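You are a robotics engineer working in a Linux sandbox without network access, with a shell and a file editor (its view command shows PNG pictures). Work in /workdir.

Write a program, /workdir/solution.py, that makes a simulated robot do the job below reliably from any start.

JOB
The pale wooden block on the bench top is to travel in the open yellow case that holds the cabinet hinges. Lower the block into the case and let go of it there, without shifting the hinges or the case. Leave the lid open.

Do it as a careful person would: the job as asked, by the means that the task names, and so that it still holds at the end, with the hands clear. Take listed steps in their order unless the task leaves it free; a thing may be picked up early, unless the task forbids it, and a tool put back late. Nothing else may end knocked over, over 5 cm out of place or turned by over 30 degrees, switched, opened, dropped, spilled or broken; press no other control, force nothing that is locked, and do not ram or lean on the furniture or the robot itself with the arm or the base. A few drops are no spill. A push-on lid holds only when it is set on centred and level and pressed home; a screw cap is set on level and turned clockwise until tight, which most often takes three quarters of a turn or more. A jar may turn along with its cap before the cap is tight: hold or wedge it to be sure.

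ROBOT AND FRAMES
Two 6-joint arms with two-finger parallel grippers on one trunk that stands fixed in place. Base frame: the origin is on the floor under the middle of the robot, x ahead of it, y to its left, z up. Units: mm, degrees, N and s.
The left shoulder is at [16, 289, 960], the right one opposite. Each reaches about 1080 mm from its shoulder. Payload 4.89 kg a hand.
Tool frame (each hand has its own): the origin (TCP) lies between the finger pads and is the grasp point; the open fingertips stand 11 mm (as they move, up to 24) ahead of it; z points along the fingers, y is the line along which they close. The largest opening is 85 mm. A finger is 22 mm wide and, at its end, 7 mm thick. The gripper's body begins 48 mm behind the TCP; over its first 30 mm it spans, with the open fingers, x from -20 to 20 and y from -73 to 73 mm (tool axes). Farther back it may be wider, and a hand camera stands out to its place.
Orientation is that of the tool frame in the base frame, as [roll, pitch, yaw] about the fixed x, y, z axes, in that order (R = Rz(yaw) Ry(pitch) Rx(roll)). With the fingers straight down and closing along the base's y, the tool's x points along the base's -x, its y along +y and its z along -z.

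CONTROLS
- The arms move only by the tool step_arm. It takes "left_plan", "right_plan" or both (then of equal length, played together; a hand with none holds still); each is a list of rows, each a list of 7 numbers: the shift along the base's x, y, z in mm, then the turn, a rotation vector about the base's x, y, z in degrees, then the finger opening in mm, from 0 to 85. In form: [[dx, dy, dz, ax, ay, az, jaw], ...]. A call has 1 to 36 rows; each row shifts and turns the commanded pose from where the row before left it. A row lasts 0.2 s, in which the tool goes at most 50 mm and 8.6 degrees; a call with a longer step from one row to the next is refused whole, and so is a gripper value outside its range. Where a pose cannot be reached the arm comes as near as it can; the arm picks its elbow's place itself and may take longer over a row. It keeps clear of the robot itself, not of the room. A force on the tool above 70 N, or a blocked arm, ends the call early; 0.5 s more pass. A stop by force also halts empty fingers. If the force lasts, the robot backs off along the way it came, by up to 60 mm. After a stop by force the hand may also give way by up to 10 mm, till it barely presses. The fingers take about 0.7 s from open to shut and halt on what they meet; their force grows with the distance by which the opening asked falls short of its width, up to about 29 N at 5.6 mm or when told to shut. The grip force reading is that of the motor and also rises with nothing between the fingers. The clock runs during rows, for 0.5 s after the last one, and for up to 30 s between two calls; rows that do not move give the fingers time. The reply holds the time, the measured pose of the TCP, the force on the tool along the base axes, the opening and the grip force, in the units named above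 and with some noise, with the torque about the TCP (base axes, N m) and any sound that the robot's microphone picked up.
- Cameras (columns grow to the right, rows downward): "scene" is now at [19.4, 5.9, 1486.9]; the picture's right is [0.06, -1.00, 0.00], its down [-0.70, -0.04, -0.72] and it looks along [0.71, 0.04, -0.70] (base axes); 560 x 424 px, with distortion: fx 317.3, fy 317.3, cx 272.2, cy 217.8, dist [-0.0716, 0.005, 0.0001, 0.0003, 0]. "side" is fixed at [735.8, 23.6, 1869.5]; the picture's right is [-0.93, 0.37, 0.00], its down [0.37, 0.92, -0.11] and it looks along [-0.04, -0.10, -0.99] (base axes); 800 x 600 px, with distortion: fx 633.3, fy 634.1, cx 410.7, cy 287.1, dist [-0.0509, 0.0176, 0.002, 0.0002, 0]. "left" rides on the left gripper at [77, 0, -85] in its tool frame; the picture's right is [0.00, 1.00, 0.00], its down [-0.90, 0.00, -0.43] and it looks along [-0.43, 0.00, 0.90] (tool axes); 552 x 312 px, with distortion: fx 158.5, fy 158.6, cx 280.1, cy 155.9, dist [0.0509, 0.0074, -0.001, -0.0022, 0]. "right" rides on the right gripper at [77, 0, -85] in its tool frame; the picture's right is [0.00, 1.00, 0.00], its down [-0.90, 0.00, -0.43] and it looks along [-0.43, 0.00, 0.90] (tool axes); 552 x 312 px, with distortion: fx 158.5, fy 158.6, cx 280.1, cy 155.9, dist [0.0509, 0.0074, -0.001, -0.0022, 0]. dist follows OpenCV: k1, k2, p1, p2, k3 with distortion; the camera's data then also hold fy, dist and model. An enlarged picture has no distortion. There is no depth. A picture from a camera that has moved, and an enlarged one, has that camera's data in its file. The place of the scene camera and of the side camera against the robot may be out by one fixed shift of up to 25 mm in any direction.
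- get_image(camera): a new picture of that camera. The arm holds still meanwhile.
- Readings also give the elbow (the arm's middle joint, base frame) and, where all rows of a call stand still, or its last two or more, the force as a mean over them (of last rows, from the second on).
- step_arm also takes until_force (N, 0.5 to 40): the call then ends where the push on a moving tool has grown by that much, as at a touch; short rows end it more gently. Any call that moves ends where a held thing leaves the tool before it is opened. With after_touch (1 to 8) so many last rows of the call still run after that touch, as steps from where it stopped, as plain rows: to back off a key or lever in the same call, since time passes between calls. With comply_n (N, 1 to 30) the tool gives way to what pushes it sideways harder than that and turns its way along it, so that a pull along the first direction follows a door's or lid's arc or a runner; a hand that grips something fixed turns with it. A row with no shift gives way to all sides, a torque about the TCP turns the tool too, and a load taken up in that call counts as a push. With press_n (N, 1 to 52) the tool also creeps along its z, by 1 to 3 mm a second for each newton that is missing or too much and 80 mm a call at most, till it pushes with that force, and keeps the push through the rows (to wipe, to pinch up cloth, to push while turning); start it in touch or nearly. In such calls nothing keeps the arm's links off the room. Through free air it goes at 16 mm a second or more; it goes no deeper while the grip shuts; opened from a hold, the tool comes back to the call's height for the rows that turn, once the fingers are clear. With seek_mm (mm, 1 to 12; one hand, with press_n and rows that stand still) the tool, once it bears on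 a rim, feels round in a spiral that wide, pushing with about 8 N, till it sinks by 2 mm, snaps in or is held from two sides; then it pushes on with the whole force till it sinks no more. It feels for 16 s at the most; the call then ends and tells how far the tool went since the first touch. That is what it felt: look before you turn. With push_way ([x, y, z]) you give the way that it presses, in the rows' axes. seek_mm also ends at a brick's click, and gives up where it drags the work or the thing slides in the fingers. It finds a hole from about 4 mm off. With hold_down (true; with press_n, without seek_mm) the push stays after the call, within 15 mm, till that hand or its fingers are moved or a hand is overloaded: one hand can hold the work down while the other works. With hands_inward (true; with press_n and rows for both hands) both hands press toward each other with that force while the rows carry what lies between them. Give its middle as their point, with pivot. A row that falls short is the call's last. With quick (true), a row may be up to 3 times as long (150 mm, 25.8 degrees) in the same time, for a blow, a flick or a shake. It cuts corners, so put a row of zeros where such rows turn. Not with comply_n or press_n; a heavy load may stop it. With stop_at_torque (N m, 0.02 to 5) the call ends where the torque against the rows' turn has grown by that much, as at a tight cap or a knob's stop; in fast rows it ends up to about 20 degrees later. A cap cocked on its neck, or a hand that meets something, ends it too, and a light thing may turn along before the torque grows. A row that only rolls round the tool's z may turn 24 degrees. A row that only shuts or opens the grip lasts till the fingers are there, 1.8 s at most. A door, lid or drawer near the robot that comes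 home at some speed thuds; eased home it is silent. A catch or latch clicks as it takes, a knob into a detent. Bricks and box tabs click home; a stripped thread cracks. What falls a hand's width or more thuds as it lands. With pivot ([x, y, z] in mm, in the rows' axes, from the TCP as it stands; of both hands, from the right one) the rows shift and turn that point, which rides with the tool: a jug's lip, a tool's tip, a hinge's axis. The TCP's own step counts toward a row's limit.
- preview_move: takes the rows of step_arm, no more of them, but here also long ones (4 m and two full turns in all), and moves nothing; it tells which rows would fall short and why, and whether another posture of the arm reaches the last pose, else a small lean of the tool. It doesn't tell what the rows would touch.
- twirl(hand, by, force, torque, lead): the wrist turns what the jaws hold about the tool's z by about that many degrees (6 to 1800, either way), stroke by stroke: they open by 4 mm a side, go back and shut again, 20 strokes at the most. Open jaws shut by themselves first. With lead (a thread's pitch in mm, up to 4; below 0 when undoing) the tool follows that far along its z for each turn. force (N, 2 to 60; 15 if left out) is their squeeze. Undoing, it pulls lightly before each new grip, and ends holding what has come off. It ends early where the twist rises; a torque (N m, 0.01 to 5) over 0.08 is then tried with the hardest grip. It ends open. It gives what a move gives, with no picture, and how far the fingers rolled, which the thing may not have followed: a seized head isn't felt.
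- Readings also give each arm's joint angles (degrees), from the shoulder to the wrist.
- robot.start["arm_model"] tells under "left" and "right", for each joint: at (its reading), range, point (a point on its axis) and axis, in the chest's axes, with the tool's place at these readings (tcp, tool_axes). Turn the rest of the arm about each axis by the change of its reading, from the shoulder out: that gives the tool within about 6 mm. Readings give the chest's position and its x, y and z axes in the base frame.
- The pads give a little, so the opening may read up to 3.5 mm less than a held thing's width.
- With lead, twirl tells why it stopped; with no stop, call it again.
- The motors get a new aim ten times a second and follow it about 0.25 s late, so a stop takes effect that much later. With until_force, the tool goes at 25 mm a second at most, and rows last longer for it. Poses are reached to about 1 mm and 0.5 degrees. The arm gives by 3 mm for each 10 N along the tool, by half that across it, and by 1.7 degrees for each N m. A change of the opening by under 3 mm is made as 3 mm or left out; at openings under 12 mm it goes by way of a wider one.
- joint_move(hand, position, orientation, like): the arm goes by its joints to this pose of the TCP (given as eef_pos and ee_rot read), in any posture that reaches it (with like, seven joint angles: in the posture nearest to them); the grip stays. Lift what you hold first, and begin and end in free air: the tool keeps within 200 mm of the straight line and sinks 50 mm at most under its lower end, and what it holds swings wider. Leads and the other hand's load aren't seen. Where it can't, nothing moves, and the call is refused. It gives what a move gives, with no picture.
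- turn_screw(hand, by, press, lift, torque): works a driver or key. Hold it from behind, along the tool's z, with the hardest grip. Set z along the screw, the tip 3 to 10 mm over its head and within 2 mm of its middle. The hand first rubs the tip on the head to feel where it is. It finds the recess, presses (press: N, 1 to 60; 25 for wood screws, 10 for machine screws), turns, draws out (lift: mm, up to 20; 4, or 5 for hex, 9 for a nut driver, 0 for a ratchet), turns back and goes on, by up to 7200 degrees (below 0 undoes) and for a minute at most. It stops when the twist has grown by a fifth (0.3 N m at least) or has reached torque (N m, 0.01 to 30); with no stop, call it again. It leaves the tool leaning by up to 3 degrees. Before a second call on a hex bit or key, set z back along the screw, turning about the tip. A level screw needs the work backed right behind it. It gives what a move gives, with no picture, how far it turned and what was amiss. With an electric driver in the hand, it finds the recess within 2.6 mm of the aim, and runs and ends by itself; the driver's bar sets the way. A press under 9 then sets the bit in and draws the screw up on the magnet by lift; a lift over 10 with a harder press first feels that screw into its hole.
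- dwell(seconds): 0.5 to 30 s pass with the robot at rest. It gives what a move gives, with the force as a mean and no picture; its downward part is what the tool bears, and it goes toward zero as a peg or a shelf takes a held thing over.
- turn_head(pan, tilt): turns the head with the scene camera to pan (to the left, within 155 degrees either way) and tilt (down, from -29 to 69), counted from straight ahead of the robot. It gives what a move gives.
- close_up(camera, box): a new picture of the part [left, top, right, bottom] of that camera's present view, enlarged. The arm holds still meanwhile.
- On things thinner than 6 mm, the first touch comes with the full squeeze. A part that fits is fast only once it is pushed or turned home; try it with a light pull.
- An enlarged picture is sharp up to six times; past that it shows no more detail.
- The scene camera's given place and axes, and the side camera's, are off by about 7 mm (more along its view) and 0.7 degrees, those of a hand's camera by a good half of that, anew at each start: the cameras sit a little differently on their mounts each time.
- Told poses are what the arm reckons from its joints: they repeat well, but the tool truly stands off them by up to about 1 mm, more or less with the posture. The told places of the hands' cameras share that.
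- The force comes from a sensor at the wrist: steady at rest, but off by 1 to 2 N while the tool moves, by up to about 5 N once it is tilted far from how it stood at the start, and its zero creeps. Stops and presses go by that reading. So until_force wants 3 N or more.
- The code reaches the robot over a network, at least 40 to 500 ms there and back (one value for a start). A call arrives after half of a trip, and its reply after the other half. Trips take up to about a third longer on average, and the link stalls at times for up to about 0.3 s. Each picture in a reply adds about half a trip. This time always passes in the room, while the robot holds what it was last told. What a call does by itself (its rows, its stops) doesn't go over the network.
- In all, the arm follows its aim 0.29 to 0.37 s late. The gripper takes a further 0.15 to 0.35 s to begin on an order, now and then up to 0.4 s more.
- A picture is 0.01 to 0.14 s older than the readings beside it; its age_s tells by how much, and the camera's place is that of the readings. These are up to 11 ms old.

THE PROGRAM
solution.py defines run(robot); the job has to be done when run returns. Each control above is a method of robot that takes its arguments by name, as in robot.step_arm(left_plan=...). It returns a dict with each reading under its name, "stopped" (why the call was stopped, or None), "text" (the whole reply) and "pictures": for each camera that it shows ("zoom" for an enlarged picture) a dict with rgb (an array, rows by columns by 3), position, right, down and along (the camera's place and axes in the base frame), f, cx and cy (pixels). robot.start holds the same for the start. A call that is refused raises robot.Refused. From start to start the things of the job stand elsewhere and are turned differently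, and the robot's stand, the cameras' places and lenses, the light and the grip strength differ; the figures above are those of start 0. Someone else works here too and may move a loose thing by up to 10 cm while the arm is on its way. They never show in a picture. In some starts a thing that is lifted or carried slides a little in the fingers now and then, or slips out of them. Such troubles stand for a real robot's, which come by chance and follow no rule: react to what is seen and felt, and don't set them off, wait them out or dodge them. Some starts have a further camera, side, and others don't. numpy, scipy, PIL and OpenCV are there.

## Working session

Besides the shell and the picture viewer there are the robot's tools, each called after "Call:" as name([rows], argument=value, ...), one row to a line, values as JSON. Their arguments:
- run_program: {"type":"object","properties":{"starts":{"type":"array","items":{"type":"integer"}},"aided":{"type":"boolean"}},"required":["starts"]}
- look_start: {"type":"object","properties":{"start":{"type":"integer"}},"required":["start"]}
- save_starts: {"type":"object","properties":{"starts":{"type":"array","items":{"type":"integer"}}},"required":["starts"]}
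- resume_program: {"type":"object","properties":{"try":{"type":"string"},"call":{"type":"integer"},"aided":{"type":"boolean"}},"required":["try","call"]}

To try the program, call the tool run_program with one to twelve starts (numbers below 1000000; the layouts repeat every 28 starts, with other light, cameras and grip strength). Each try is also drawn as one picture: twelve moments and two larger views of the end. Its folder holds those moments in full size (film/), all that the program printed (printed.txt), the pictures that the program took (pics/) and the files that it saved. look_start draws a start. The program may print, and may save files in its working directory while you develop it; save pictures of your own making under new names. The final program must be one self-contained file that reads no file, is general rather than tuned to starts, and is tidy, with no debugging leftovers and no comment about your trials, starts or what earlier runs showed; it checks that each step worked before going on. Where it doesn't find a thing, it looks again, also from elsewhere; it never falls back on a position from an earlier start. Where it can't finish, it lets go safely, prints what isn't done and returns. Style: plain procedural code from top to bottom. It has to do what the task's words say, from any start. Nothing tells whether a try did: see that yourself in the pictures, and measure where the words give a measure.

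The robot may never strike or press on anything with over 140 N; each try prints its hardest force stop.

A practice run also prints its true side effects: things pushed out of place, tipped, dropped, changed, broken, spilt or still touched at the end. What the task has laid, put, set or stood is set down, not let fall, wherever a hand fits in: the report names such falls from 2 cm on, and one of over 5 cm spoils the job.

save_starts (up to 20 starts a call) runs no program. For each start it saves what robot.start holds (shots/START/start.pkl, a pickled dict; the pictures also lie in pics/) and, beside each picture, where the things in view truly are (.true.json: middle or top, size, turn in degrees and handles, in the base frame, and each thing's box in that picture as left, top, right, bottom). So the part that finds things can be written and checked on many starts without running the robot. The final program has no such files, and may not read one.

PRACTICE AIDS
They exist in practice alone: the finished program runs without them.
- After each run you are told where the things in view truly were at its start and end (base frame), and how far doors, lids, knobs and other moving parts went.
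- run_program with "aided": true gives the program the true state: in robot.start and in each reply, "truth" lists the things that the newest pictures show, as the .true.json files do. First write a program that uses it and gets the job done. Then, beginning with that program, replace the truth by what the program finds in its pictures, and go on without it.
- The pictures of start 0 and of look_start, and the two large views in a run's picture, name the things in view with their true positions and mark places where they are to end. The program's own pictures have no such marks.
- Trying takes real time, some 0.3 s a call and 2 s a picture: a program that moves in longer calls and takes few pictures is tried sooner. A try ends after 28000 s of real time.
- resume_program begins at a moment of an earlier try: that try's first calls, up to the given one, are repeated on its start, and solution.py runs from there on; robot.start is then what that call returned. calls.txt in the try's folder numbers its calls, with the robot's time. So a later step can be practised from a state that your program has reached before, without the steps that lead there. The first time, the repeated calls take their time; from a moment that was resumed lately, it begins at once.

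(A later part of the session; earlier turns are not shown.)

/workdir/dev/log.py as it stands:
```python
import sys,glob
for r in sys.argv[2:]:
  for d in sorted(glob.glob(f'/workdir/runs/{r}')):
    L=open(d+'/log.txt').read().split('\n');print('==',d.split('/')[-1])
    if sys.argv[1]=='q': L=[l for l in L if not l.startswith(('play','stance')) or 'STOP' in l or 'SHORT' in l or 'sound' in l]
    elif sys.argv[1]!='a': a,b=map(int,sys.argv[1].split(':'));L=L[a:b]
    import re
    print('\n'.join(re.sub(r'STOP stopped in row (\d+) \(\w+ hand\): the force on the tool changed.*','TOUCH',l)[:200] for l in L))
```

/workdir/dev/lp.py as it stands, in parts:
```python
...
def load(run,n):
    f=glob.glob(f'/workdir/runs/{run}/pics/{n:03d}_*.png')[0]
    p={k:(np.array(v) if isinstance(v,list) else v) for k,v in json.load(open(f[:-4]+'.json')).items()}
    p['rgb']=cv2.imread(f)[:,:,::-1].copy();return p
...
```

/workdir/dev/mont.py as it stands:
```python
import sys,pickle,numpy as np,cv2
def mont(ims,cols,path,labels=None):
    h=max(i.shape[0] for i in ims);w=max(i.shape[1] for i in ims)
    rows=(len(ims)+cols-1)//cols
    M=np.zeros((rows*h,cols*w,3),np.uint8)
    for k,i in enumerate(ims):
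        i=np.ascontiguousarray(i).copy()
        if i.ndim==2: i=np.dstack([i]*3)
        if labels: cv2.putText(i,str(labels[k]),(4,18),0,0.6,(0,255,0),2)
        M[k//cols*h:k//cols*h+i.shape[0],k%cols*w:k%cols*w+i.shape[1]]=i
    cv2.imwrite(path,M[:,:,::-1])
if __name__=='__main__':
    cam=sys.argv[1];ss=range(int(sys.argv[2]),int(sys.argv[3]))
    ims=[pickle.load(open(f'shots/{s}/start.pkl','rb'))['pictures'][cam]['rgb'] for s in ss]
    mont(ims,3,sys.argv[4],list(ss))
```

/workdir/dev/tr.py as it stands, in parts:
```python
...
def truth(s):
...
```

```bash
cd /workdir && cat dev/p3_act.py
```

```text
def note(*values):  # dev
    text = [np.array2string(np.round(v, 1), suppress_small=True, max_line_width=999) if isinstance(v, np.ndarray) else f"{v:.2f}" if isinstance(v, float) else str(v) for v in values]  # dev
    open("log.txt", "a").write(" ".join(" ".join(text).split()) + "\n")  # dev
# ---------------------------------------------------------------- moving

def hand_pose(world, hand):
    """A hand's measured pose."""
    axes = Rotation.from_euler("xyz", world["state"][hand + "_ee_rot"], degrees=True).as_matrix()
    heading, lean, dip = Rotation.from_matrix(axes * [1, -1, -1]).as_euler("ZXY", degrees=True)
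    return np.array([*world["state"][hand + "_eef_pos"], heading, -dip, lean])


def rows_along(waypoints, jaw, pace):
    """Rows for step_arm through the waypoints, easing in and out, with pace mm to a row."""
    legs = np.diff(waypoints, axis=0)
    effort = np.maximum(np.linalg.norm(legs[:, :3], axis=1) / pace, np.abs(legs[:, 3:]).sum(1) / 7.5) + 1e-6
    shares = np.ones(int(effort.sum()) + 2)
    shares[[0, -1]] = 0.5
    marks = np.r_[0, np.cumsum(shares)] * effort.sum() / shares.sum()
    poses = np.stack([np.interp(marks, np.r_[0, np.cumsum(effort)], column) for column in waypoints.T], 1)
    axes = tool_axes(poses)
    turns = Rotation.from_matrix(axes[1:] @ axes[:-1].transpose(0, 2, 1)).as_rotvec(degrees=True)
    return np.c_[np.diff(poses[:, :3], axis=0), turns, np.full(len(turns), jaw)].tolist()


def play(world, hand, rows, **options):
    """Run rows on one arm. Tells whether they all ran."""
    robot = world["robot"]
    for first in range(0, len(rows), 36):
        try:
            reply = world["state"] = robot.step_arm(**{hand + "_plan": rows[first:first + 36]}, **options)
        except robot.Refused:
            note("REFUSED", __import__("sys").exc_info()[1])  # dev
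            return False
        note("  play", hand[0], hand_pose(world, hand), *[np.array(reply[hand + k]) for k in ("_width", "_ft_force")], reply["time_s"], ("STOP " + reply["stopped"][:110]) if reply["stopped"] else "", "SHORT" * ("out of reach" in reply["text"]), *[line for line in reply["text"].split("\n") if "sound" in line or "heard" in line or "microphone" in line])  # dev
        if reply["stopped"] or "out of reach" in reply["text"]:
            return False
    return True


def arrived(world, hand, goal, within=3.0):
    """Whether a hand stands at a pose."""
    pose = hand_pose(world, hand)
    turn = Rotation.from_matrix(tool_axes(pose) @ tool_axes(goal).T).magnitude()
    return np.linalg.norm(pose[:3] - goal[:3]) < within and np.degrees(turn) < 2.5


def move(world, hand, *goals, pace=30.0, **options):
    """Move a hand straight from pose to pose. Tells whether it went all the way."""
    waypoints = np.array([unwound(world["arms"][hand], pose) for pose in (hand_pose(world, hand), *goals)])
    return play(world, hand, rows_along(waypoints, world["jaw"][hand], pace), **options)


def travel(world, hand, goal, load=None):
    """Move a hand, and its load if it has one, round the obstacles to a pose or as near as it reaches. Tells whether it did."""
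    arm, shape, pace = world["arms"][hand], HAND_SHAPE, 45.0
    if load:
        sagged = box_shape(load["size"]) - load["grip"][:3] - [0, 0, 20]
        shape, pace = np.r_[shape, sagged @ tool_axes(load["grip"])], 30.0
    poses = route(arm, world["heights"], hand_pose(world, hand), goal, shape)
    if not play(world, hand, rows_along(poses, world["jaw"][hand], pace)):
        return False
    return arrived(world, hand, poses[-1]) or (move(world, hand, poses[-1]) and arrived(world, hand, poses[-1], 6.0))


def feel_down(world, hand, goal, beyond=0.0):
    """Go slowly down to a pose and so far beyond it, until a touch. Tells whether it touched.

    A stop above the pose counts only if it comes again. A held block is then pressed a little
    harder, which levels it in the fingers where it has touched with one end.
    """
    arm, jaw, force = world["arms"][hand], world["jaw"][hand], 4.0
    goal = unwound(arm, goal)
    for _ in range(5):
        start = unwound(arm, hand_pose(world, hand))
        near = goal + (start - goal) * 20 / max(start[2] - goal[2], 20)
        rows = rows_along(np.array([start, near]), jaw, 8.0) if start[2] > near[2] + 1 else []
        rows += rows_along(np.array([near if rows else start, goal, shifted(goal, z=-beyond)]), jaw, 2.5)
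        if play(world, hand, rows, until_force=force):
            return False
        height = hand_pose(world, hand)[2]
        if start[2] - height < 2 or height - goal[2] < 3 or (jaw == 0 and not holds(world, hand)):
            break
        force = 8.0 if jaw == 0 and height - goal[2] < 40 else 4.0
    return True


def set_jaw(world, hand, opening):
    """Open or shut a gripper and wait for it."""
    world["jaw"][hand] = opening
    play(world, hand, [[0, 0, 0, 0, 0, 0, opening]] * 2)


def holds(world, hand):
    """Whether the shut fingers stand on something as thick as the block."""
    return world["jaw"][hand] == 0 and world["state"][hand + "_width"] > 30


def rise(world, hand, by):
    """Lift a hand straight up, as far as it reaches."""
    arm, pose = world["arms"][hand], hand_pose(world, hand)
    heights = [z for z in np.linspace(by, 0, 12) if reachable(arm, raised(arm, pose, z), 1.0)]
    top = raised(arm, pose, max(heights, default=0.0))
    return move(world, hand, top, drawn_in(arm, shifted(top, z=pose[2] + by - top[2])), pace=15.0)


def park(world, hand):
    """Take an empty hand back beside the trunk, out of the head's view."""
    goal = np.array([400.0, 540.0 * SIDE[hand], 1260.0, 180.0, 0.0, 0.0])
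    return arrived(world, hand, goal, 10.0) or travel(world, hand, goal) or travel(world, hand, goal)


def reach_out(world, hand, goal, opening):
    """Park the other hand and bring this one, empty, to a pose. Tells whether it got there."""
    park(world, "right" if hand == "left" else "left")
    world["jaw"][hand] = opening
    return travel(world, hand, goal)


# ---------------------------------------------------------------- looking

def hand_picture(world, hand):
    """A new picture from a hand's camera, with its place corrected as far as that is known."""
    picture = world["robot"].get_image(camera=hand)["pictures"][hand]
    position = picture["position"] + tool_axes(hand_pose(world, hand)) @ world["camera shift"][hand]
    return prepare(dict(picture, position=position), world["state"][hand + "_width"])


def head_pictures(world, pan):
    """With the arms parked, the head's whole view and enlarged views of the bench in it."""
    robot = world["robot"]
    for hand in SIDE:
        park(world, hand)
    world["state"] = robot.turn_head(pan=pan, tilt=36)
    whole = prepare(robot.get_image(camera="scene")["pictures"]["scene"])
    rows, columns = whole["rgb"].shape[:2]
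    enlarged = []
    for side in (270, -230):
        corners = project(whole, grid([620, 1120], [side - 300, side + 300], [BENCH_Z, BENCH_Z + 160]))[0]
        low = np.clip(corners.min(0), 0, [columns - 120, rows - 90])
        high = np.clip(corners.max(0), low + [120, 90], [columns, rows])
        reply = robot.close_up(camera="scene", box=[int(value) for value in (*low, *high)])
        enlarged.append(prepare(reply["pictures"]["zoom"]))
    return whole, enlarged


def view_case(world, case, back):
    """A picture into the case from so far before its middle, by the hand that gets there best."""
    views = []
    for hand, side in SIDE.items():
        wanted = shifted(case, -back, 140 * side, 1110 - case[2], yaw=-90 * side, pitch=30)
        pose = drawn_in(world["arms"][hand], wanted)
        views.append((np.linalg.norm(pose - wanted) + 40 * (hand == "right"), hand, pose))
    _, hand, pose = min(views, key=lambda view: view[0])
    reach_out(world, hand, pose, 85.0)
    return hand_picture(world, hand)


def locate_case(world):
    """Find the case and its hinges, and keep the head's pictures, lined up with the case. Tells whether it did."""
    for pan, back in ((4, 45), (-25, 80), (30, 20)):
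        whole, enlarged = head_pictures(world, pan)
        guess = spot_case(whole)
        if guess is None:
            continue
        guess[:2] -= camera_error(whole, guess)[:2]
        world["heights"] = obstacle_heights([], guess)
        picture = view_case(world, guess, back)
        case, score = find_case(picture, guess, 104, 30)
        hinges = find_hinges(picture, case)
        note("case", guess[:2], case, score, "hinges", len(hinges), np.sort(hinges[:, 0])[15:16])  # dev
        if score > 0.25 and len(hinges):
            error = camera_error(whole, case)
            note("head error", error)  # dev
            head = [dict(view, position=view["position"] + error) for view in enlarged]
            world.update(case=case, hinges=hinges, head=head, views=[], heights=obstacle_heights([], case))
            return True
    return False


def map_bench(world, picture, block, size):
    """Refine the map of obstacles with a hand's picture of the block and what stands around it."""
    if not world["views"]:
        world["views"] = [(without_box(view, block, size), 4) for view in world["head"]]
    world["views"].append((without_box(picture, block, size), 1))
    world["heights"] = obstacle_heights(world["views"], world["case"])
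    np.save(f"heights{world['state']['time_s']:.0f}.npy", world["heights"].astype(np.int16))  # dev


def bench_places(world, middle, half_x, half_y):
    """Places on the bench around a middle, outside the case."""
    places = grid(middle[0] + span(half_x, 7), middle[1] + span(half_y, 7), [BENCH_Z])
    inside = local(world["case"], places)
    return places[(np.abs(inside[:, 1]) > CASE[1] / 2 + 15) | (inside[:, 0] < -CASE[0] / 2 - 15)]


def best_stance(picture, places):
    """The block near the places, in the stance that fits best: its pose, its stance and its score."""
    fits = []
    for stance in BLOCK:
        pose, score = find_block(picture, places, stance)
        note("  stance", stance, pose, score)  # dev
        fits.append((pose, stance, score))
    return max(fits, key=lambda fit: fit[2] + 0.03 * (fit[1] == "on edge"))


def view_from_above(world, place):
    """A picture of the bench around a place, from high above."""
    hand = "left" if place[1] > -100 else "right"
    pose = drawn_in(world["arms"][hand], [place[0] + 20, place[1], 1190, 180, 0, 0])
    pose[4] = -np.degrees(np.arctan2(place[0] + 20 - pose[0], 450))
    reach_out(world, hand, pose, 85.0)
    return hand_picture(world, hand)


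def locate_block(world, last_seen):
    """Find the block on the bench and map the things around it. Gives its pose and stance, or None."""
    if last_seen is None:
        places = bench_places(world, [870, 0], 260, 640)
        fits = [find_block(picture, places, "on edge") for picture in world["head"]]
        note("head fits", *[value for fit in fits for value in fit])  # dev
        hints = [pose for pose, score in sorted(fits, key=lambda fit: -fit[1]) if score > 0.4]
    else:
        hints = [last_seen]
    for hint in hints + list(grid([740, 960], [300, -50, -450])):
        picture = view_from_above(world, hint)
        block, stance, score = best_stance(picture, bench_places(world, hint, 150, 220))
        note("above", hint[:2], block, stance, score)  # dev
        doubted = any(np.linalg.norm(block[:2] - place[:2]) < 40 for place in world["mistaken"])
        if score > (0.6 if doubted else 0.47):
            map_bench(world, picture, block, BLOCK[stance])
            return block, stance
    return None


def look_at_grip(world, load):
    """Look how far the block has slid in the fingers, and keep that grip. Gives the picture without the block."""
    picture, pose = hand_picture(world, load["hand"]), hand_pose(world, load["hand"])
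    grip, score = fit_grip(picture, pose, load["size"], load["grip"], np.diag([1.5, 0, 3, 0, 0, 0])[[0, 2]])
    note("grip", grip[[0, 2, 4]], score)  # dev
    if score > 0.2:
        load["grip"] = grip
    return without_box(picture, block_in(pose, load["grip"]), load["size"])


def follow_case(world, picture):
    """Find the case again, where it was or where it has been moved to. Gives how far off that is, or None."""
    near, far = (find_case(picture, world["case"], shift, turn) for shift, turn in ((16, 3), (112, 15)))
    case, score = far if far[1] > near[1] + 0.05 else near
    note("case held", (near[0] - world["case"])[[0, 1, 3]], near[1], (far[0] - world["case"])[[0, 1, 3]], far[1])  # dev
    if score < 0.4:
        return None
    distance = np.linalg.norm(case[:2] - world["case"][:2])
    world.update(case=case, heights=obstacle_heights(world["views"], case) if distance > 20 else world["heights"])
    return distance


def lies_in_case(world, load):
    """Whether the block is seen on the case's floor where it was let go, from there or from another side."""
    stood, case = load["stood"], world["case"]
    toppled = stood + shifted(case, x=-20, z=(BLOCK["flat"][2] - BLOCK["on edge"][2]) / 2) - case
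    for again in (False, True):
        picture = view_case(world, case, 60) if again else hand_picture(world, load["hand"])
        fits = [fit_nearby(picture, stood, BLOCK["on edge"], 6), fit_nearby(picture, toppled, BLOCK["flat"], 10)]
        note("check", local(stood, fits[0][0]), fits[0][1], fits[1][1])  # dev
        if max(score for _, score in fits) > 0.36:
            return True
    return False


# ---------------------------------------------------------------- the job

def hover_over(world, block, stance):
    """Bring a hand over the block and look until both agree. Gives the block, the hand, its pose and grip, or None."""
    size = BLOCK[stance]
    grasp = choose_grasp(world, block, stance)
    for _ in range(4):
        if grasp is None:
            break
        hand, pose, _ = grasp
        note("grasp", hand, pose, overlap(world["heights"], pose, HAND_SHAPE))  # dev
        if not reach_out(world, hand, shifted(pose, z=110), min(size[1] + 32, 85.0)):
            world["failed"].append(pose)
            break
        picture = hand_picture(world, hand)
        seen, score = find_block(picture, bench_places(world, block, 112, 112), stance)
        note("hover", seen, score)  # dev
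        if score < 0.5:
            world["mistaken"].append(block)
            break
        steady = np.linalg.norm(seen[:2] - block[:2]) < 18 and abs(half_turn(seen[3] - block[3])) < 6
        block = seen
        map_bench(world, picture, block, size)
        grasp = choose_grasp(world, block, stance)
        if steady and grasp and grasp[0] == hand and np.cos(np.radians(grasp[1][3] - pose[3])) > 0.9:
            note("final grasp", hand, grasp[1], overlap(world["heights"], grasp[1], HAND_SHAPE))  # dev
            return block, *grasp
    return None


def straddle(world, hand, pose, block, stance):
    """Lower the open fingers to either side of the block. Tells whether they got there."""
    if not travel(world, hand, shifted(pose, z=90)) or feel_down(world, hand, shifted(pose, z=CLEAR_OF_BLOCK)):
        world["failed"].append(pose)
        return False
    seen, score = find_block(hand_picture(world, hand), bench_places(world, block, 14, 14), stance)
    across = local(block, seen)[1]
    note("low", local(block, seen), half_turn(seen[3] - block[3]), score)  # dev
    if score < 0.3 or abs(across) > 7 or abs(half_turn(seen[3] - block[3])) > 7:
        return False
    pose = pose + shifted(block, y=across) - block
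    if feel_down(world, hand, pose) or not arrived(world, hand, pose, 5.0):
        world["failed"].append(pose)
        return False
    return True


def let_go(world, hand, clearance):
    """Open the fingers a little and draw them straight up."""
    opening = min(world["state"][hand + "_width"] + 8, 85.0)
    set_jaw(world, hand, opening)
    if world["state"][hand + "_width"] < opening - 2:
        set_jaw(world, hand, opening)
    rise(world, hand, clearance)


def pick(world, block, stance):
    """Take the block and lift it. Gives the load, or None.

    The block in the shut fingers, still on the bench, also shows how far the camera is off.
    """
    found = hover_over(world, block, stance)
    if found is None:
        return None
    block, hand, pose, grip = found
    size = BLOCK[stance]
    if not straddle(world, hand, pose, block, stance):
        rise(world, hand, CLEAR_OF_RIM)
        return None
    set_jaw(world, hand, 0.0)
    if abs(world["state"][hand + "_width"] - size[1]) > 6:
        world["failed"].append(pose)
        let_go(world, hand, CLEAR_OF_RIM)
        return None
    picture, pose = hand_picture(world, hand), hand_pose(world, hand)
    seen, score = fit_grip(picture, pose, size, grip, np.diag([3.0, 1.5, 3, 0, 0, 0])[:3])
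    note("closed", (seen - grip)[:3], score)  # dev
    if score > 0.2:
        world["camera shift"][hand] += ((seen - grip)[:3] * [0, 1, 1]) @ tool_axes(grip)
        grip = np.r_[seen[0], grip[1:]]
    if stance != "on edge":
        size, grip = size[::-1], np.array([grip[2], 0, -grip[0], 0, grip[4] - 90, 0])
    rise(world, hand, CLEAR_OF_BLOCK)
    return {"hand": hand, "size": size, "grip": grip, "from": pose}


def set_down(world, load, place, clearance):
    """From so far above a place, lower the block until it stands there, and let go. Tells whether it did."""
    hand = load["hand"]
    goal = hand_for(place, load["grip"])
    top = raised(world["arms"][hand], goal, clearance)
    if not holds(world, hand) or not move(world, hand, top, pace=15.0):
        return False
    touched = feel_down(world, hand, goal, 20.0)
    if not holds(world, hand):
        return False
    look_at_grip(world, load)
    block = block_in(hand_pose(world, hand), load["grip"])
    gap = block[2] - place[2]
    note("set down", touched, "hand", hand_pose(world, hand)[2] - goal[2], "gap", gap)  # dev
    if touched and gap < 6:
        load["stood"] = np.r_[block[:2], place[2:]]
        let_go(world, hand, CLEAR_OF_RIM)
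        return True
    move(world, hand, top, pace=15.0)
    return False


def put_in_case(world, load):
    """Carry the block over the case, line it up there and stand it on the floor. Tells whether it did."""
    hand = load["hand"]
    seat = seat_in_case(world, hand, load["grip"])
    for _ in range(3):
        if seat is None or not holds(world, hand):
            return False
        if not travel(world, hand, raised(world["arms"][hand], hand_for(seat, load["grip"]), CLEAR_OF_RIM), load):
            return False
        distance = follow_case(world, look_at_grip(world, load))
        seat = None if distance is None else seat_in_case(world, hand, load["grip"])
        if seat is not None and distance < 20:
            note("seat", seat, local(world["case"], seat))  # dev
            nearer_wall = shifted(seat, y=-6 * SIDE[hand])
            return set_down(world, load, seat, CLEAR_OF_RIM) or set_down(world, load, nearer_wall, CLEAR_OF_RIM)
    return False


def put_on_bench(world, load):
    """Stand the block on the bench for a new grip; failing that, put it back where it was taken."""
    hand, shunned = load["hand"], []
    while holds(world, hand) and len(shunned) < 3:
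        rest = choose_rest(world, load, shunned)
        note("rest", rest)  # dev
        if rest is None:
            break
        if travel(world, hand, hand_for(shifted(rest, z=CLEAR_OF_BLOCK), load["grip"]), load):
            look_at_grip(world, load)
            set_down(world, load, rest, CLEAR_OF_BLOCK)
        shunned.append(rest)
    if holds(world, hand):
        travel(world, hand, shifted(load["from"], z=CLEAR_OF_BLOCK), load)
        pose = hand_pose(world, hand)
        feel_down(world, hand, shifted(pose, z=load["from"][2] - pose[2]), 20.0)
        let_go(world, hand, CLEAR_OF_RIM)


def stow_block(world):
    """Do the job. Gives what stood in the way, or None if it is done."""
    if not locate_case(world):
        return "the yellow case with the hinges wasn't found"
    last_seen = None
    for _ in range(ATTEMPTS):
        found = locate_block(world, last_seen)
        if found is None:
            return "the block wasn't found"
        last_seen, stance = found
        load = pick(world, last_seen, stance)
        if load is None:
            continue
        if load["size"][2] == BLOCK["on edge"][2] and put_in_case(world, load) and lies_in_case(world, load):
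            return None
        put_on_bench(world, load)
        last_seen = hand_pose(world, load["hand"])
    return f"the block isn't in the case after {ATTEMPTS} attempts"


def run(robot):
    world = {"robot": robot, "state": robot.start, "arms": {hand: arm_geometry(robot.start, hand) for hand in SIDE},
             "jaw": {hand: 85.0 for hand in SIDE}, "camera shift": {hand: np.zeros(3) for hand in SIDE},
             "heights": np.full((len(MAP_X), len(MAP_Y)), BENCH_Z), "failed": [], "mistaken": []}
    trouble = stow_block(world)
    for hand in SIDE:
        park(world, hand)
    print(f"Not done: {trouble}." if trouble else "Done: the block stands in the case, beside the hinges.")
```

```bash
cd /workdir && ls runs/009_start32/pics | head -40; cat dev/lp.py; python3 dev/log.py q '009_start28' '009_start29' '009_start31' '009_start33' '009_start34' '009_start35' '009_start36'
```

```text
000_left.json
000_left.png
000_right.json
000_right.png
000_scene.json
000_scene.png
000_side.json
000_side.png
005_scene.json
005_scene.png
006_zoom.json
006_zoom.png
007_zoom.json
007_zoom.png
010_left.json
010_left.png
013_left.json
013_left.png
015_left.json
015_left.png
018_left.json
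018_left.png
022_right.json
022_right.png
026_left.json
026_left.png
028_left.json
028_left.png
032_right.json
032_right.png
import json,cv2,numpy as np,glob,os,sys
sys.path[:0]=['/workdir/dev','/workdir']
from mont import mont
def load(run,n):
    f=glob.glob(f'/workdir/runs/{run}/pics/{n:03d}_*.png')[0]
    p={k:(np.array(v) if isinstance(v,list) else v) for k,v in json.load(open(f[:-4]+'.json')).items()}
    p['rgb']=cv2.imread(f)[:,:,::-1].copy();return p
def hm(run,k=0):
    f=sorted(glob.glob(f'/workdir/runs/{run}/heights*.npy'),key=lambda f:int(f.split('heights')[1][:-4]))[k]
    h=np.load(f);im=cv2.applyColorMap(np.clip((h-880)*1.3,0,255).astype('u1'),cv2.COLORMAP_JET)[::-1,::-1,::-1]
    return cv2.resize(im,None,fx=3.5,fy=3.5,interpolation=0)
== 009_start28
case [ 918. -167.] [ 908.8 -178. 922.5 -0.1 0. 0. ] 0.87 hinges 2859 [-16.]
head error [-10. -11. -21.]
head fits [755. 159. 915. 66.5 0. 0. ] 0.74 [ 629.5 -596. 915. 137.5 0. 0. ] 0.34
above [755. 159.] [760. 166. 915. 68. 0. 0.] on edge 0.76
grasp left [760. 166. 941. 248. 35. 0.] 0.00
hover [762. 163.5 915. 68.5 0. 0. ] 0.79
final grasp left [762. 163.5 941. 248.5 35. 0. ] 0.00
low [-0.6 0.3 0. ] 0.00 0.63
closed [-0.8 2.2 0. ] 0.47
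grip [-0.9 26.8 35. ] 0.51
case held [ 1. -0.8 0.2] 0.85 [ 1. -0.8 0.2] 0.85
seat [ 862.7 -133.8 920. -89.9 0. 0. ] [-47. 45. -2.5]
play l [ 862.5 -132.6 946.2 -89.8 34.8 0.1] 38. [-1.5 0.9 -1.5] 48.80 TOUCH
grip [ 0.4 25.6 35. ] 0.43
set down True hand -0.55 gap 0.58
check [0.5 0.5 0. ] 0.51 0.32

== 009_start29
case [ 809. -185.] [ 812.8 -201.5 922.5 0.3 0. 0. ] 0.79 hinges 2948 [-18.]
head error [ 2. -16. -5.]
head fits [691.5 83. 915. 5.5 0. 0. ] 0.76 [888.5 46.5 915. 88. 0. 0. ] 0.46
above [691.5 83. ] [694. 83.5 915. 6. 0. 0. ] on edge 0.76
grasp left [694. 83.5 941. 186. 20. 0. ] 0.00
hover [696.5 84.5 915. 6. 0. 0. ] 0.77
final grasp left [696.5 84.5 941. 186. 20. 0. ] 0.00
low [-0.4 0.5 0. ] 0.00 0.72
closed [ 0. 0.2 -1.1] 0.56
grip [ 0.9 25.6 20. ] 0.46
case held [ -1. -13.2 -0.2] 0.86 [ -0.8 -76.2 -0.2] 0.82
seat [ 755.7 -184.8 920. -89.9 0. 0. ] [-56. 30. -2.5]
play l [ 755.6 -185.1 953.2 -90.1 19.9 0.3] 38. [ 0.2 0.3 -2.1] 49.70 TOUCH
play l [ 755.7 -185.8 950.3 -90.1 19.9 0. ] 38. [ 0.3 0.1 -0.3] 51.60 TOUCH
play l [ 755.7 -185.7 950.2 -89.7 19.9 0. ] 38. [-0.1 0. 0.1] 53.20 TOUCH
grip [ 0. 28.6 20. ] 0.41
set down True hand 4.58 gap 1.58
check [ 1. -1. 0.] 0.55 0.28

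== 009_start31
case [963. -19.] [968.2 -37.5 922.5 0.1 0. 0. ] 0.71 hinges 3065 [-22.]
head error [ 6. -19. -17.]
head fits [937. 350. 915. 102. 0. 0.] 0.68 [ 642.5 -546. 915. 94.5 0. 0. ] 0.30
above [937. 350.] [926.5 349.5 915. 104. 0. 0. ] on edge 0.67
grasp left [926.5 349.5 941. 284. 40. 0. ] 142.86
hover [927.5 352.5 915. 105. 0. 0. ] 0.56
final grasp left [927.5 352.5 941. 285. 35. 0. ] 0.00
low [-1.8 1. 0. ] 0.00 0.53
closed [-0.8 -2.4 2.6] 0.46
grip [ 0.4 25.2 35. ] 0.51
case held [-7.5 2.2 -0.4] 0.75 [-7.5 2.2 -0.4] 0.75
seat [911.9 -5. 920. -90.2 0. 0. ] [-49. 30. -2.5]
play l [912.2 -5.2 946.3 -90.6 35.1 0.6] 38.1 [-1.9 1.4 -1.2] 57.20 TOUCH
grip [ 0.8 26. 35. ] 0.46
set down True hand 1.05 gap 0.30
check [-2. 1. 0.] 0.49 0.30

== 009_start33
case [ 946. -103.] [ 966. -111.5 922.5 -0.1 0. 0. ] 0.85 hinges 2949 [-20.]
head error [18. -9. -7.]
head fits [931. 255.5 915. 43.5 0. 0. ] 0.71 [829.5 24.5 915. 115.5 0. 0. ] 0.32
above [931. 255.5] [933.5 251.5 915. 43.5 0. 0. ] on edge 0.69
grasp left [933.5 251.5 941. 43.5 5. 0. ] 140.89
hover [935. 256. 915. 44. 0. 0.] 0.71
final grasp left [935. 256. 941. 44. 25. 0.] 0.00
low [2.8 0. 0. ] -0.50 0.62
closed [ 0. 1.1 -1.1] 0.47
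rest [886. 188.5 915. 45. 0. 0. ]
grip [ 0. 27.1 25. ] 0.48
play l [886.1 187.6 940.9 45. 25.2 0.3] 38.1 [ 0.7 -0.7 -1.3] 57.20 TOUCH
grip [-0.2 26.8 25. ] 0.48
set down True hand -1.23 gap -0.85
above [885.7 187.5] [885.2 182.5 915. 44. 0. 0. ] on edge 0.68
grasp right [885.2 182.5 941. 44. 35. 0. ] 0.00
hover [813.2 194. 915. 122. 0. 0. ] 0.49
above [885.2 182.5] [884.7 182.5 915. 44. 0. 0. ] on edge 0.67
grasp right [884.7 182.5 941. 44. 35. 0. ] 0.00
hover [887.7 186. 915. 44.5 0. 0. ] 0.75
final grasp right [887.7 186. 941. 44.5 40. 0. ] 0.00
low [0.4 0.4 0. ] 0.00 0.52
closed [-0.4 1.3 -1.9] 0.52
grip [-0.9 27.5 40. ] 0.59
case held [-3.8 2.8 -0.3] 0.86 [-3.8 2.8 -0.3] 0.86
seat [ 914.5 -138.4 920. 89.6 0. 0. ] [-47.5 -30. -2.5]
play r [ 914.9 -138.7 945.2 89.7 40.3 0.1] 38.1 [ 1.1 2.1 -0.3] 136.50 TOUCH
grip [ 1.1 24.5 40. ] 0.43
set down True hand -2.30 gap 0.69
check [0. 0. 0.] 0.51 0.41

== 009_start34
case [936. -68.] [914.2 -77.8 922.5 0. 0. 0. ] 0.85 hinges 3151 [-18.]
head error [-23. -9. -14.]
head fits [908. 318.5 915. 89. 0. 0. ] 0.46 [780.5 58. 915. 111. 0. 0. ] 0.37
above [908. 318.5] [910.5 319. 915. 87. 0. 0. ] on edge 0.63
grasp left [910.5 319. 941. 267. 40. 0. ] 142.86
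hover [918.5 319.5 915. 87.5 0. 0. ] 0.62
final grasp left [918.5 319.5 941. 267.5 40. 0. ] 142.86
low [ 0.5 -0.5 0. ] -0.50 0.49
closed [ 2.6 -3.8 -4.1] 0.44
grip [ 3.8 27.1 40. ] 0.55
case held [-4.5 -0.8 0.3] 0.86 [-4.5 -0.8 0.3] 0.86
seat [862.1 -48.7 920. -89.7 0. 0. ] [-47.5 30. -2.5]
play l [861.8 -52. 954.9 -89.6 39.6 0.2] 38.1 [ 0.7 2.1 -0.5] 55.50 TOUCH
play l [861.9 -52.6 949.3 -89.5 39.8 0.1] 38.1 [0.4 2.2 2. ] 57.40 TOUCH
grip [ 2.6 29.4 40. ] 0.55
set down True hand 2.17 gap -0.07
check [-1. -0.5 0. ] 0.47 0.37

== 009_start35
case [ 881. -252.] [ 877.5 -249.5 922.5 -0.2 0. 0. ] 0.73 hinges 3129 [-22.]
head error [ -5. 3. -15.]
head fits [882. 265. 915. 81. 0. 0.] 0.59 [985.5 -4. 915. 94. 0. 0. ] 0.39
above [882. 265.] [886. 264.5 915. 82. 0. 0. ] on edge 0.62
grasp left [886. 264.5 941. 262. 15. 0. ] 0.00
hover [883.5 267. 915. 83.5 0. 0. ] 0.76
final grasp left [883.5 267. 941. 263.5 15. 0. ] 0.00
low [-0.6 0.4 0. ] 0.00 0.73
closed [ 1.1 -1.1 3.4] 0.46
rest [797.5 170.5 915. 60. 0. 0. ]
grip [ 1.1 29. 15. ] 0.42
play l [798.2 171.7 944.5 60.1 14.9 -0.1] 38.1 [ 0.4 -0.5 -1.5] 54.70 TOUCH
grip [ 0.8 29.8 15. ] 0.41
set down True hand 0.50 gap -0.25
above [797.8 171.7] [799.3 170.2 915. 60.5 0. 0. ] on edge 0.67
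grasp right [799.3 170.2 941. 60.5 20. 0. ] 0.00
hover [796.3 172.7 915. 59.5 0. 0. ] 0.57
final grasp right [796.3 172.7 941. 59.5 20. 0. ] 0.00
low [-2.7 0.7 0. ] 0.00 0.62
closed [ 1.5 -2.6 13.9] 0.47
grip [ 1.9 30.5 20. ] 0.42
case held [-2. -2. -0.8] 0.78 [-2. -2. -0.8] 0.78
seat [ 819. -280.5 920. 89. 0. 0. ] [-56. -30. -2.5]
play r [ 818.8 -277.6 953.2 88.9 20.2 0. ] 38.1 [-1.1 -0.5 -0.8] 106.60 TOUCH
grip [ 1.1 30.5 20. ] 0.42
set down True hand 2.70 gap 2.70
check [-2.5 -0. 0. ] 0.40 0.24

== 009_start36
case [881. -16.] [917.2 -39.2 922.5 0.1 0. 0. ] 0.57 hinges 2497 [-22.]
head error [ 37. -23. -8.]
head fits [793.5 251. 915. 38. 0. 0. ] 0.54 [ 618.5 -582. 915. 103. 0. 0. ] 0.28
above [793.5 251. ] [783. 250. 915. 38.5 0. 0. ] on edge 0.71
grasp left [783. 250. 941. 218.5 30. 0. ] 0.00
hover [784.5 250.5 915. 38.5 0. 0. ] 0.73
final grasp left [784.5 250.5 941. 218.5 30. 0. ] 0.00
low [-19.2 -0.1 0. ] 0.00 0.57
closed [-1.5 -3.6 4.5] 0.50
grip [-1.9 27.1 30. ] 0.46
case held [-8.5 -0.8 0. ] 0.68 [-8.5 -0.8 0. ] 0.68
seat [859.2 -10.1 920. -89.8 0. 0. ] [-49.5 30. -2.5]
play l [858.6 -8.9 952.9 -89.7 29.8 0.1] 38. [ 0.6 0.2 -3.1] 49.40 TOUCH
play l [859.2 -8. 950.4 -90.1 29.8 -0.1] 38. [ 0.5 0.6 -0.6] 51.30 TOUCH
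play l [859.1 -7.9 950.2 -89.9 30.3 0.1] 38. [ 0.6 -0.1 -1.3] 53.00 TOUCH
grip [-2.8 30.5 30. ] 0.42
set down True hand 3.08 gap -0.28
check [-2. -0.5 0. ] 0.54 0.30
```

```bash
cd /workdir && cat dev/mont.py && cat > /tmp/v.py <<'E'
import sys;sys.path[:0]=['/workdir/dev']
from lp import *
ims=[load('009_start32',n)['rgb'] for n in (6,10,13,15)]
ims=[cv2.resize(i,(828,int(i.shape[0]*828/i.shape[1]))) for i in ims]
mont(ims,2,'/tmp/a.png',['6','10','13','15'])
E
python3 /tmp/v.py
```

```text
import sys,pickle,numpy as np,cv2
def mont(ims,cols,path,labels=None):
    h=max(i.shape[0] for i in ims);w=max(i.shape[1] for i in ims)
    rows=(len(ims)+cols-1)//cols
    M=np.zeros((rows*h,cols*w,3),np.uint8)
    for k,i in enumerate(ims):
        i=np.ascontiguousarray(i).copy()
        if i.ndim==2: i=np.dstack([i]*3)
        if labels: cv2.putText(i,str(labels[k]),(4,18),0,0.6,(0,255,0),2)
        M[k//cols*h:k//cols*h+i.shape[0],k%cols*w:k%cols*w+i.shape[1]]=i
    cv2.imwrite(path,M[:,:,::-1])
if __name__=='__main__':
    cam=sys.argv[1];ss=range(int(sys.argv[2]),int(sys.argv[3]))
    ims=[pickle.load(open(f'shots/{s}/start.pkl','rb'))['pictures'][cam]['rgb'] for s in ss]
    mont(ims,3,sys.argv[4],list(ss))
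```

View /tmp/a.png

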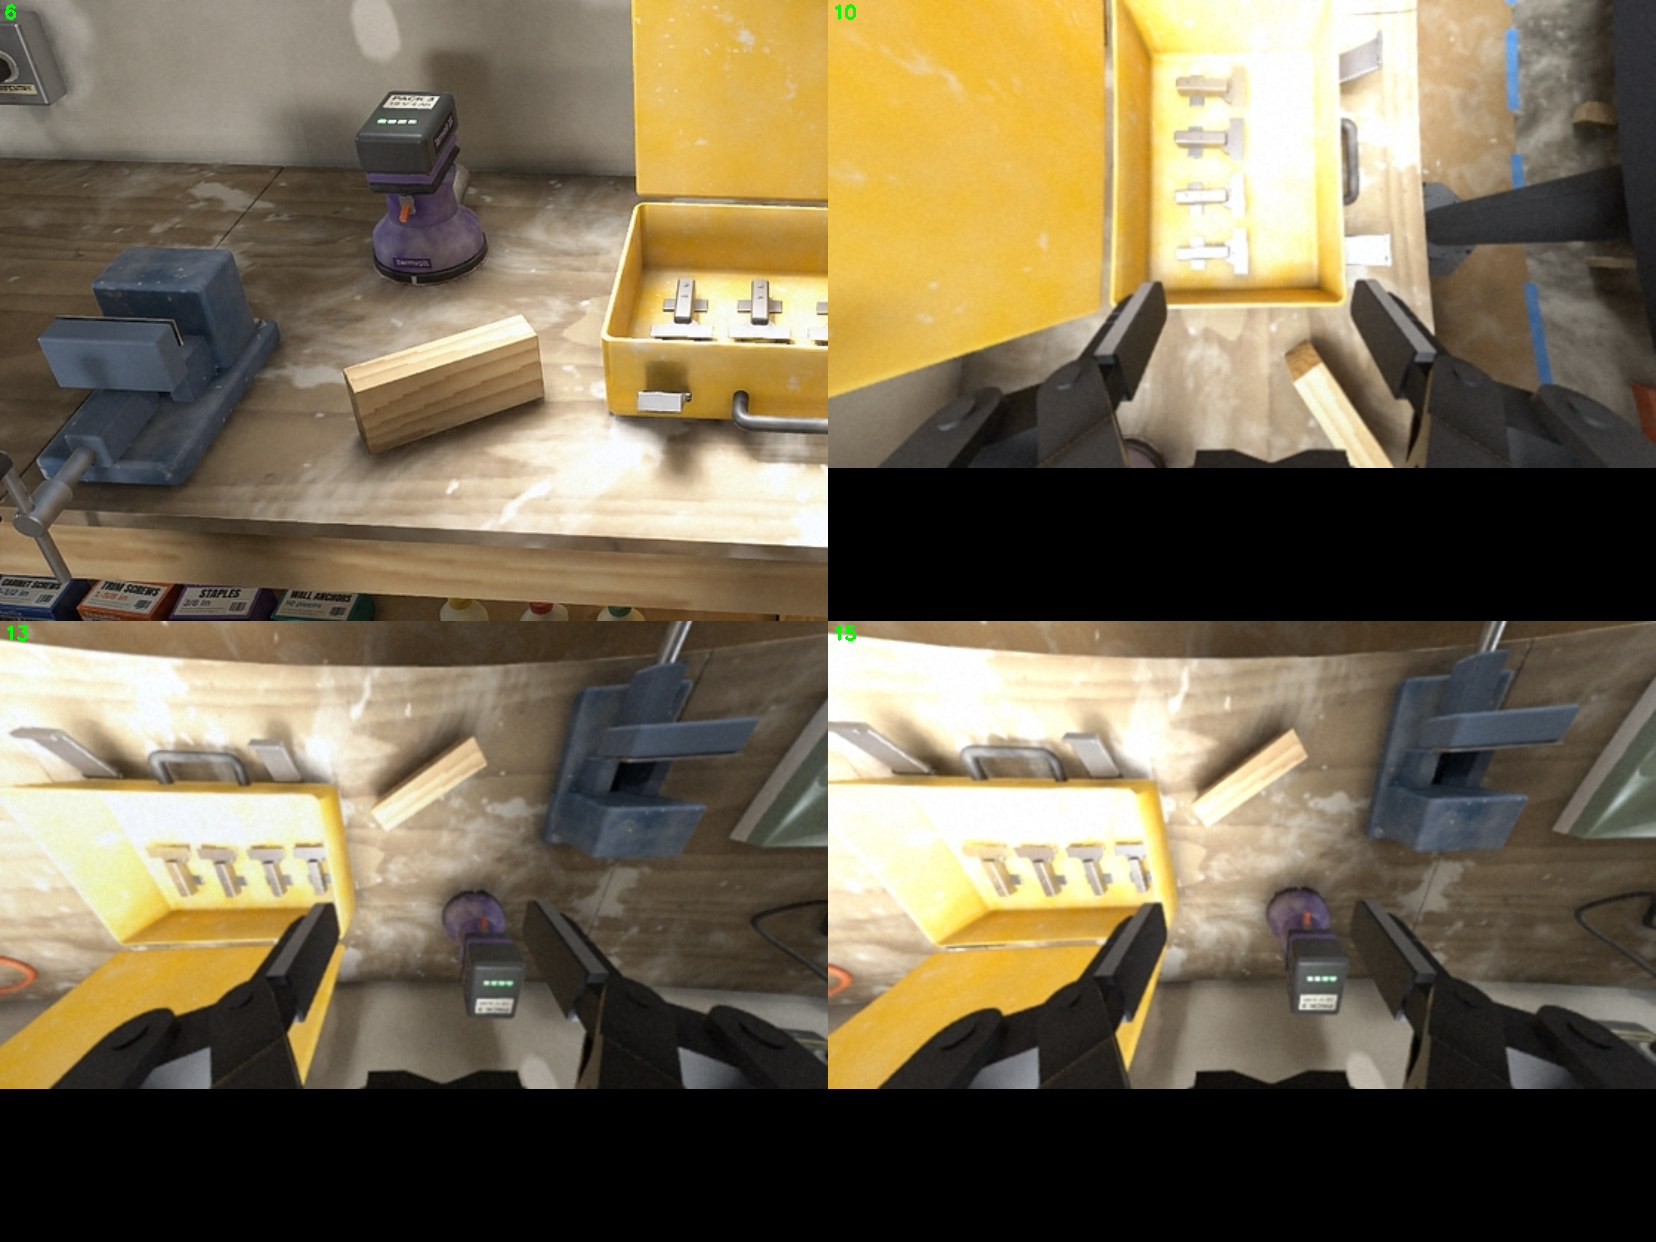

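```bash
cd /workdir && ls runs/009_start32 && cat dev/tr.py dev/util.py dev/t7.py && head -c 900 runs/009_start32/calls.txt && cat runs/009_start32/pics/013_left.json && python3 -c "
import sys;sys.path[:0]=['dev']
from tr import truth
for s in (4,32,3,31): print(s,truth(s))"; nproc
```

```text
calls.txt
film
film.png
log.txt
pics
printed.txt
solution.py
import pickle,json,glob,numpy as np
def truth(s):
    out={'hinges':[]}
    for f in glob.glob(f'/workdir/shots/{s}/pics/*.true.json'):
        for t in json.load(open(f))['things']:
            if t['name']=='cleat block': out['block']=t
            elif t['name']=='hinge case' and 'top' in t: out['case']=t
            elif t['name']=='cabinet hinge':
                if not any(h['centre']==t['centre'] for h in out['hinges']): out['hinges'].append(t)
            else: out[t['name']]=t
    return out
if __name__=='__main__':
  names=set()
  for s in range(40):
    d=pickle.load(open(f'shots/{s}/start.pkl','rb'));t=truth(s);names|=set(t)
    c=np.array(t['case']['top'])
    print(s,'B',t['block']['centre'],t['block']['yaw'],'C',t['case']['top'],t['case']['yaw'],'V',t.get('vise handle',{}).get('pivot'),'side' in d['pictures'],d['pictures']['scene']['f'],d['pictures']['left']['f'],d['pictures']['scene']['rgb'].shape[:2],d['pictures']['left']['rgb'].shape[:2],d['left_ee_rot'],[(int(h['centre'][0]-c[0]),int(h['centre'][1]-c[1]),int(h['yaw'])) for h in t['hinges']])
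  print(names)
  for s in range(40):
    t=truth(s)
    for k in t:
      if 'lid' in k: print(s,t[k],t['case']['top']);break
import numpy as np,cv2,pickle
from scipy.spatial.transform import Rotation as Rot
def project(p,P):
    d=np.asarray(P,float)-p['position'];z=d@p['along'];x=d@p['right']/z;y=d@p['down']/z
    k1,k2,p1,p2,k3=p.get('dist',np.zeros(5));r=x*x+y*y;s=1+r*(k1+r*(k2+r*k3))
    return np.stack([p['cx']+p['f']*(x*s+2*p1*x*y+p2*(r+2*x*x)),p['cy']+p.get('fy',p['f'])*(y*s+p1*(r+2*y*y)+2*p2*x*y)],-1)
def plane(p,o,a,b,A,B,sc,grid=20):
    u,v=np.meshgrid(np.arange(A[0],A[1],1/sc),np.arange(B[0],B[1],1/sc))
    uv=project(p,np.array(o)+u[...,None]*np.array(a)+v[...,None]*np.array(b)).astype('f4')
    im=cv2.remap(p['rgb'],uv[...,0],uv[...,1],cv2.INTER_CUBIC)
    if grid:
        o=im.copy()
        for g in range(-1000,1000,grid):
            x=int((g-A[0])*sc);y=int((g-B[0])*sc)
            cv2.line(o,(x,0),(x,5000),(0,255,255),1);cv2.line(o,(0,y),(5000,y),(0,255,255),1)
        im=cv2.addWeighted(im,.7,o,.3,0)
        for g in range(-1000,1000,grid*2):
            x=int((g-A[0])*sc);y=int((g-B[0])*sc)
            cv2.putText(im,str(g),(x,12),0,.4,(255,0,0),1);cv2.putText(im,str(g),(0,y),0,.4,(255,0,0),1)
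    return im
import sys;sys.path[:0]=['dev','.']
from solution import *
from lp import *
from tr import truth
np.set_printoptions(suppress=True,precision=1,linewidth=200)
def pose_of(p):
    # tool pose from the camera's told place
    R=np.stack([p['right'],p['down'],p['along']],1);c,s=0.9026,0.4305
    T=R@np.array([[0,-c,-s],[1,0,0],[0,-s,c]]).T
    U,_,V=np.linalg.svd(T);T=U@V
    h,l,d=Rotation.from_matrix(T*[1,-1,-1]).as_euler('ZXY',degrees=True)
    return np.r_[p['position']-T@[77,0,-85],h,-d,l]
if __name__=='__main__':
  for r,first,held in (('008_start17',10,[28,30]),('008_start2',10,[27,29]),('008_start9',10,[30]),('008_start9',10,[69,72]),('008_start26',10,[67,69])):
    s=int(r.split('start')[1])%28;t=truth(s);case=np.r_[t['case']['top'][:2],922.5,0,0,0]
    c,sc=find_case([prepare(load(r,first),85)],case+[9,9,0,0,0,0],24,6);print(r,(c-case)[[0,1,3]],round(sc,2))
    ps=[]
    for n in held:
        p=prepare(load(r,n),38);q=pose_of(p);p=without_box(p,block_in(q,np.array([0,0,26,0,q[4],0])),BLOCK['on edge']);ps.append(p)
        c,sc=find_case(ps,case+[3,3,0,0,0,0],112 if len(ps)==1 else 16,15 if len(ps)==1 else 3);print('   ',n,q,(c-case)[[0,1,3]],round(sc,2))
1 2.1 s step_arm
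2 5.0 s step_arm
3 6.2 s turn_head
4 6.4 s get_image
5 6.8 s close_up
6 7.0 s close_up
7 11.7 s step_arm
8 11.9 s get_image
9 17.1 s step_arm
10 17.2 s get_image
11 19.1 s step_arm
12 19.3 s get_image
13 22.5 s step_arm
14 22.8 s get_image
15 27.4 s step_arm
16 30.3 s step_arm
17 30.5 s get_image
18 34.1 s step_arm
19 38.1 s step_arm
20 38.3 s get_image
21 41.0 s step_arm
22 41.2 s get_image
23 46.3 s step_arm
24 50.1 s step_arm
25 50.2 s get_image
26 55.1 s step_arm
{"position": [674.7, 292.5, 1275.5], "right": [-0.0048, 1.0, -0.0044], "down": [0.9029, 0.0063, 0.4298], "along": [0.4298, -0.0019, -0.9029], "f": 158.5, "cx": 280.1, "cy": 155.9, "fy": 158.6, "dist": [0.0509, 0.0074, -0.001, -0.0022, 0], "model": "radial", "age_s": 0.024}4 {'hinges': [], 'block': {'name': 'cleat block', 'centre': [736.0, 294.0, 915.0], 'size': [160.0, 38.0, 70.0], 'yaw': -56.0, 'tilt': 0, 'foot_top_z': [880.0, 950.0], 'box': [257, 164, 314, 211]}, 'case': {'name': 'hinge case', 'top': [860.0, -11.0, 885.0], 'size': [316.0, 216.0], 'yaw': -90.0}, 'hinge case left latch': {'name': 'hinge case left latch', 'centre': [704.0, 102.0, 930.0], 'handles': [[692.0, 102.0, 937.0]], 'moves': 'turns', 'axis': [0.0, -1.0, 0.0], 'pivot': [748.0, 102.0, 920.0], 'now': 60.0, 'shut_open': [0.0, 60.0], 'box': [203, 175, 226, 187]}, 'vise handle': {'name': 'vise handle', 'centre': [545.0, 550.0, 942.0], 'handles': [[520.0, 550.0, 985.0]], 'moves': 'turns', 'axis': [1.0, 0.0, 0.0], 'pivot': [728.0, 550.0, 925.0], 'now': 0.0, 'shut_open': [0.0, 2700.0], 'box': [380, 106, 437, 152]}, 'vise jaw': {'name': 'vise jaw', 'centre': [678.0, 550.0, 953.0], 'moves': 'slides', 'axis': [1.0, 0.0, 0.0], 'now': 0.0, 'shut_open': [0.0, 45.0], 'box': [364, 149, 423, 198]}, 'hinge case right latch': {'name': 'hinge case right latch',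 'centre': [704.0, -124.0, 930.0], 'handles': [[692.0, -124.0, 937.0]], 'moves': 'turns', 'axis': [0.0, -1.0, 0.0], 'pivot': [748.0, -124.0, 920.0], 'now': 60.0, 'shut_open': [0.0, 60.0], 'box': [106, 175, 144, 187]}}
32 {'hinges': [], 'block': {'name': 'cleat block', 'centre': [736.0, 294.0, 915.0], 'size': [160.0, 38.0, 70.0], 'yaw': -56.0, 'tilt': 0, 'foot_top_z': [880.0, 950.0], 'box': [228, 160, 287, 211]}, 'case': {'name': 'hinge case', 'top': [860.0, -11.0, 885.0], 'size': [316.0, 216.0], 'yaw': -90.0}, 'vise handle': {'name': 'vise handle', 'centre': [545.0, 550.0, 942.0], 'handles': [[520.0, 550.0, 985.0]], 'moves': 'turns', 'axis': [1.0, 0.0, 0.0], 'pivot': [728.0, 550.0, 925.0], 'now': 0.0, 'shut_open': [0.0, 2700.0], 'box': [356, 92, 404, 145]}, 'vise jaw': {'name': 'vise jaw', 'centre': [678.0, 550.0, 953.0], 'moves': 'slides', 'axis': [1.0, 0.0, 0.0], 'now': 0.0, 'shut_open': [0.0, 45.0], 'box': [340, 142, 398, 194]}, 'hinge case right latch': {'name': 'hinge case right latch', 'centre': [704.0, -124.0, 930.0], 'handles': [[692.0, -124.0, 937.0]], 'moves': 'turns', 'axis': [0.0, -1.0, 0.0], 'pivot': [748.0, -124.0, 920.0], 'now': 60.0, 'shut_open': [0.0, 60.0], 'box': [52, 174, 104, 190]}, 'hinge case left latch': {'name': 'hinge case left latch', 'centre': [704.0, 102.0, 930.0], 'handles': [[692.0, 102.0, 937.0]], 'moves': 'turns', 'axis': [0.0, -1.0, 0.0], 'pivot': [748.0, 102.0, 920.0], 'now': 60.0, 'shut_open': [0.0, 60.0], 'box': [165, 172, 195, 186]}}
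3 {'hinges': [], 'block': {'name': 'cleat block', 'centre': [924.0, 355.0, 915.0], 'size': [160.0, 38.0, 70.0], 'yaw': 104.0, 'tilt': 0, 'foot_top_z': [880.0, 950.0], 'box': [280, 234, 333, 268]}, 'case': {'name': 'hinge case', 'top': [960.0, -33.0, 885.0], 'size': [316.0, 216.0], 'yaw': -90.0}, 'vise handle': {'name': 'vise handle', 'centre': [645.0, 550.0, 942.0], 'handles': [[620.0, 550.0, 985.0]], 'moves': 'turns', 'axis': [1.0, 0.0, 0.0], 'pivot': [828.0, 550.0, 925.0], 'now': 0.0, 'shut_open': [0.0, 2700.0], 'box': [375, 168, 422, 208]}, 'hinge case right latch': {'name': 'hinge case right latch', 'centre': [804.0, -146.0, 930.0], 'handles': [[792.0, -146.0, 937.0]], 'moves': 'turns', 'axis': [0.0, -1.0, 0.0], 'pivot': [848.0, -146.0, 920.0], 'now': 60.0, 'shut_open': [0.0, 60.0], 'box': [114, 225, 149, 234]}, 'hinge case left latch': {'name': 'hinge case left latch', 'centre': [804.0, 80.0, 930.0], 'handles': [[792.0, 80.0, 937.0]], 'moves': 'turns', 'axis': [0.0, -1.0, 0.0], 'pivot': [848.0, 80.0, 920.0], 'now': 60.0, 'shut_open': [0.0, 60.0], 'box': [214, 224, 226, 231]}}
31 {'hinges': [], 'block': {'name': 'cleat block', 'centre': [924.0, 355.0, 915.0], 'size': [160.0, 38.0, 70.0], 'yaw': 104.0, 'tilt': 0, 'foot_top_z': [880.0, 950.0], 'box': [276, 219, 324, 250]}, 'case': {'name': 'hinge case', 'top': [960.0, -33.0, 885.0], 'size': [316.0, 216.0], 'yaw': -90.0}, 'vise handle': {'name': 'vise handle', 'centre': [645.0, 550.0, 942.0], 'handles': [[620.0, 550.0, 985.0]], 'moves': 'turns', 'axis': [1.0, 0.0, 0.0], 'pivot': [828.0, 550.0, 925.0], 'now': 0.0, 'shut_open': [0.0, 2700.0], 'box': [360, 159, 393, 193]}}
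2
```

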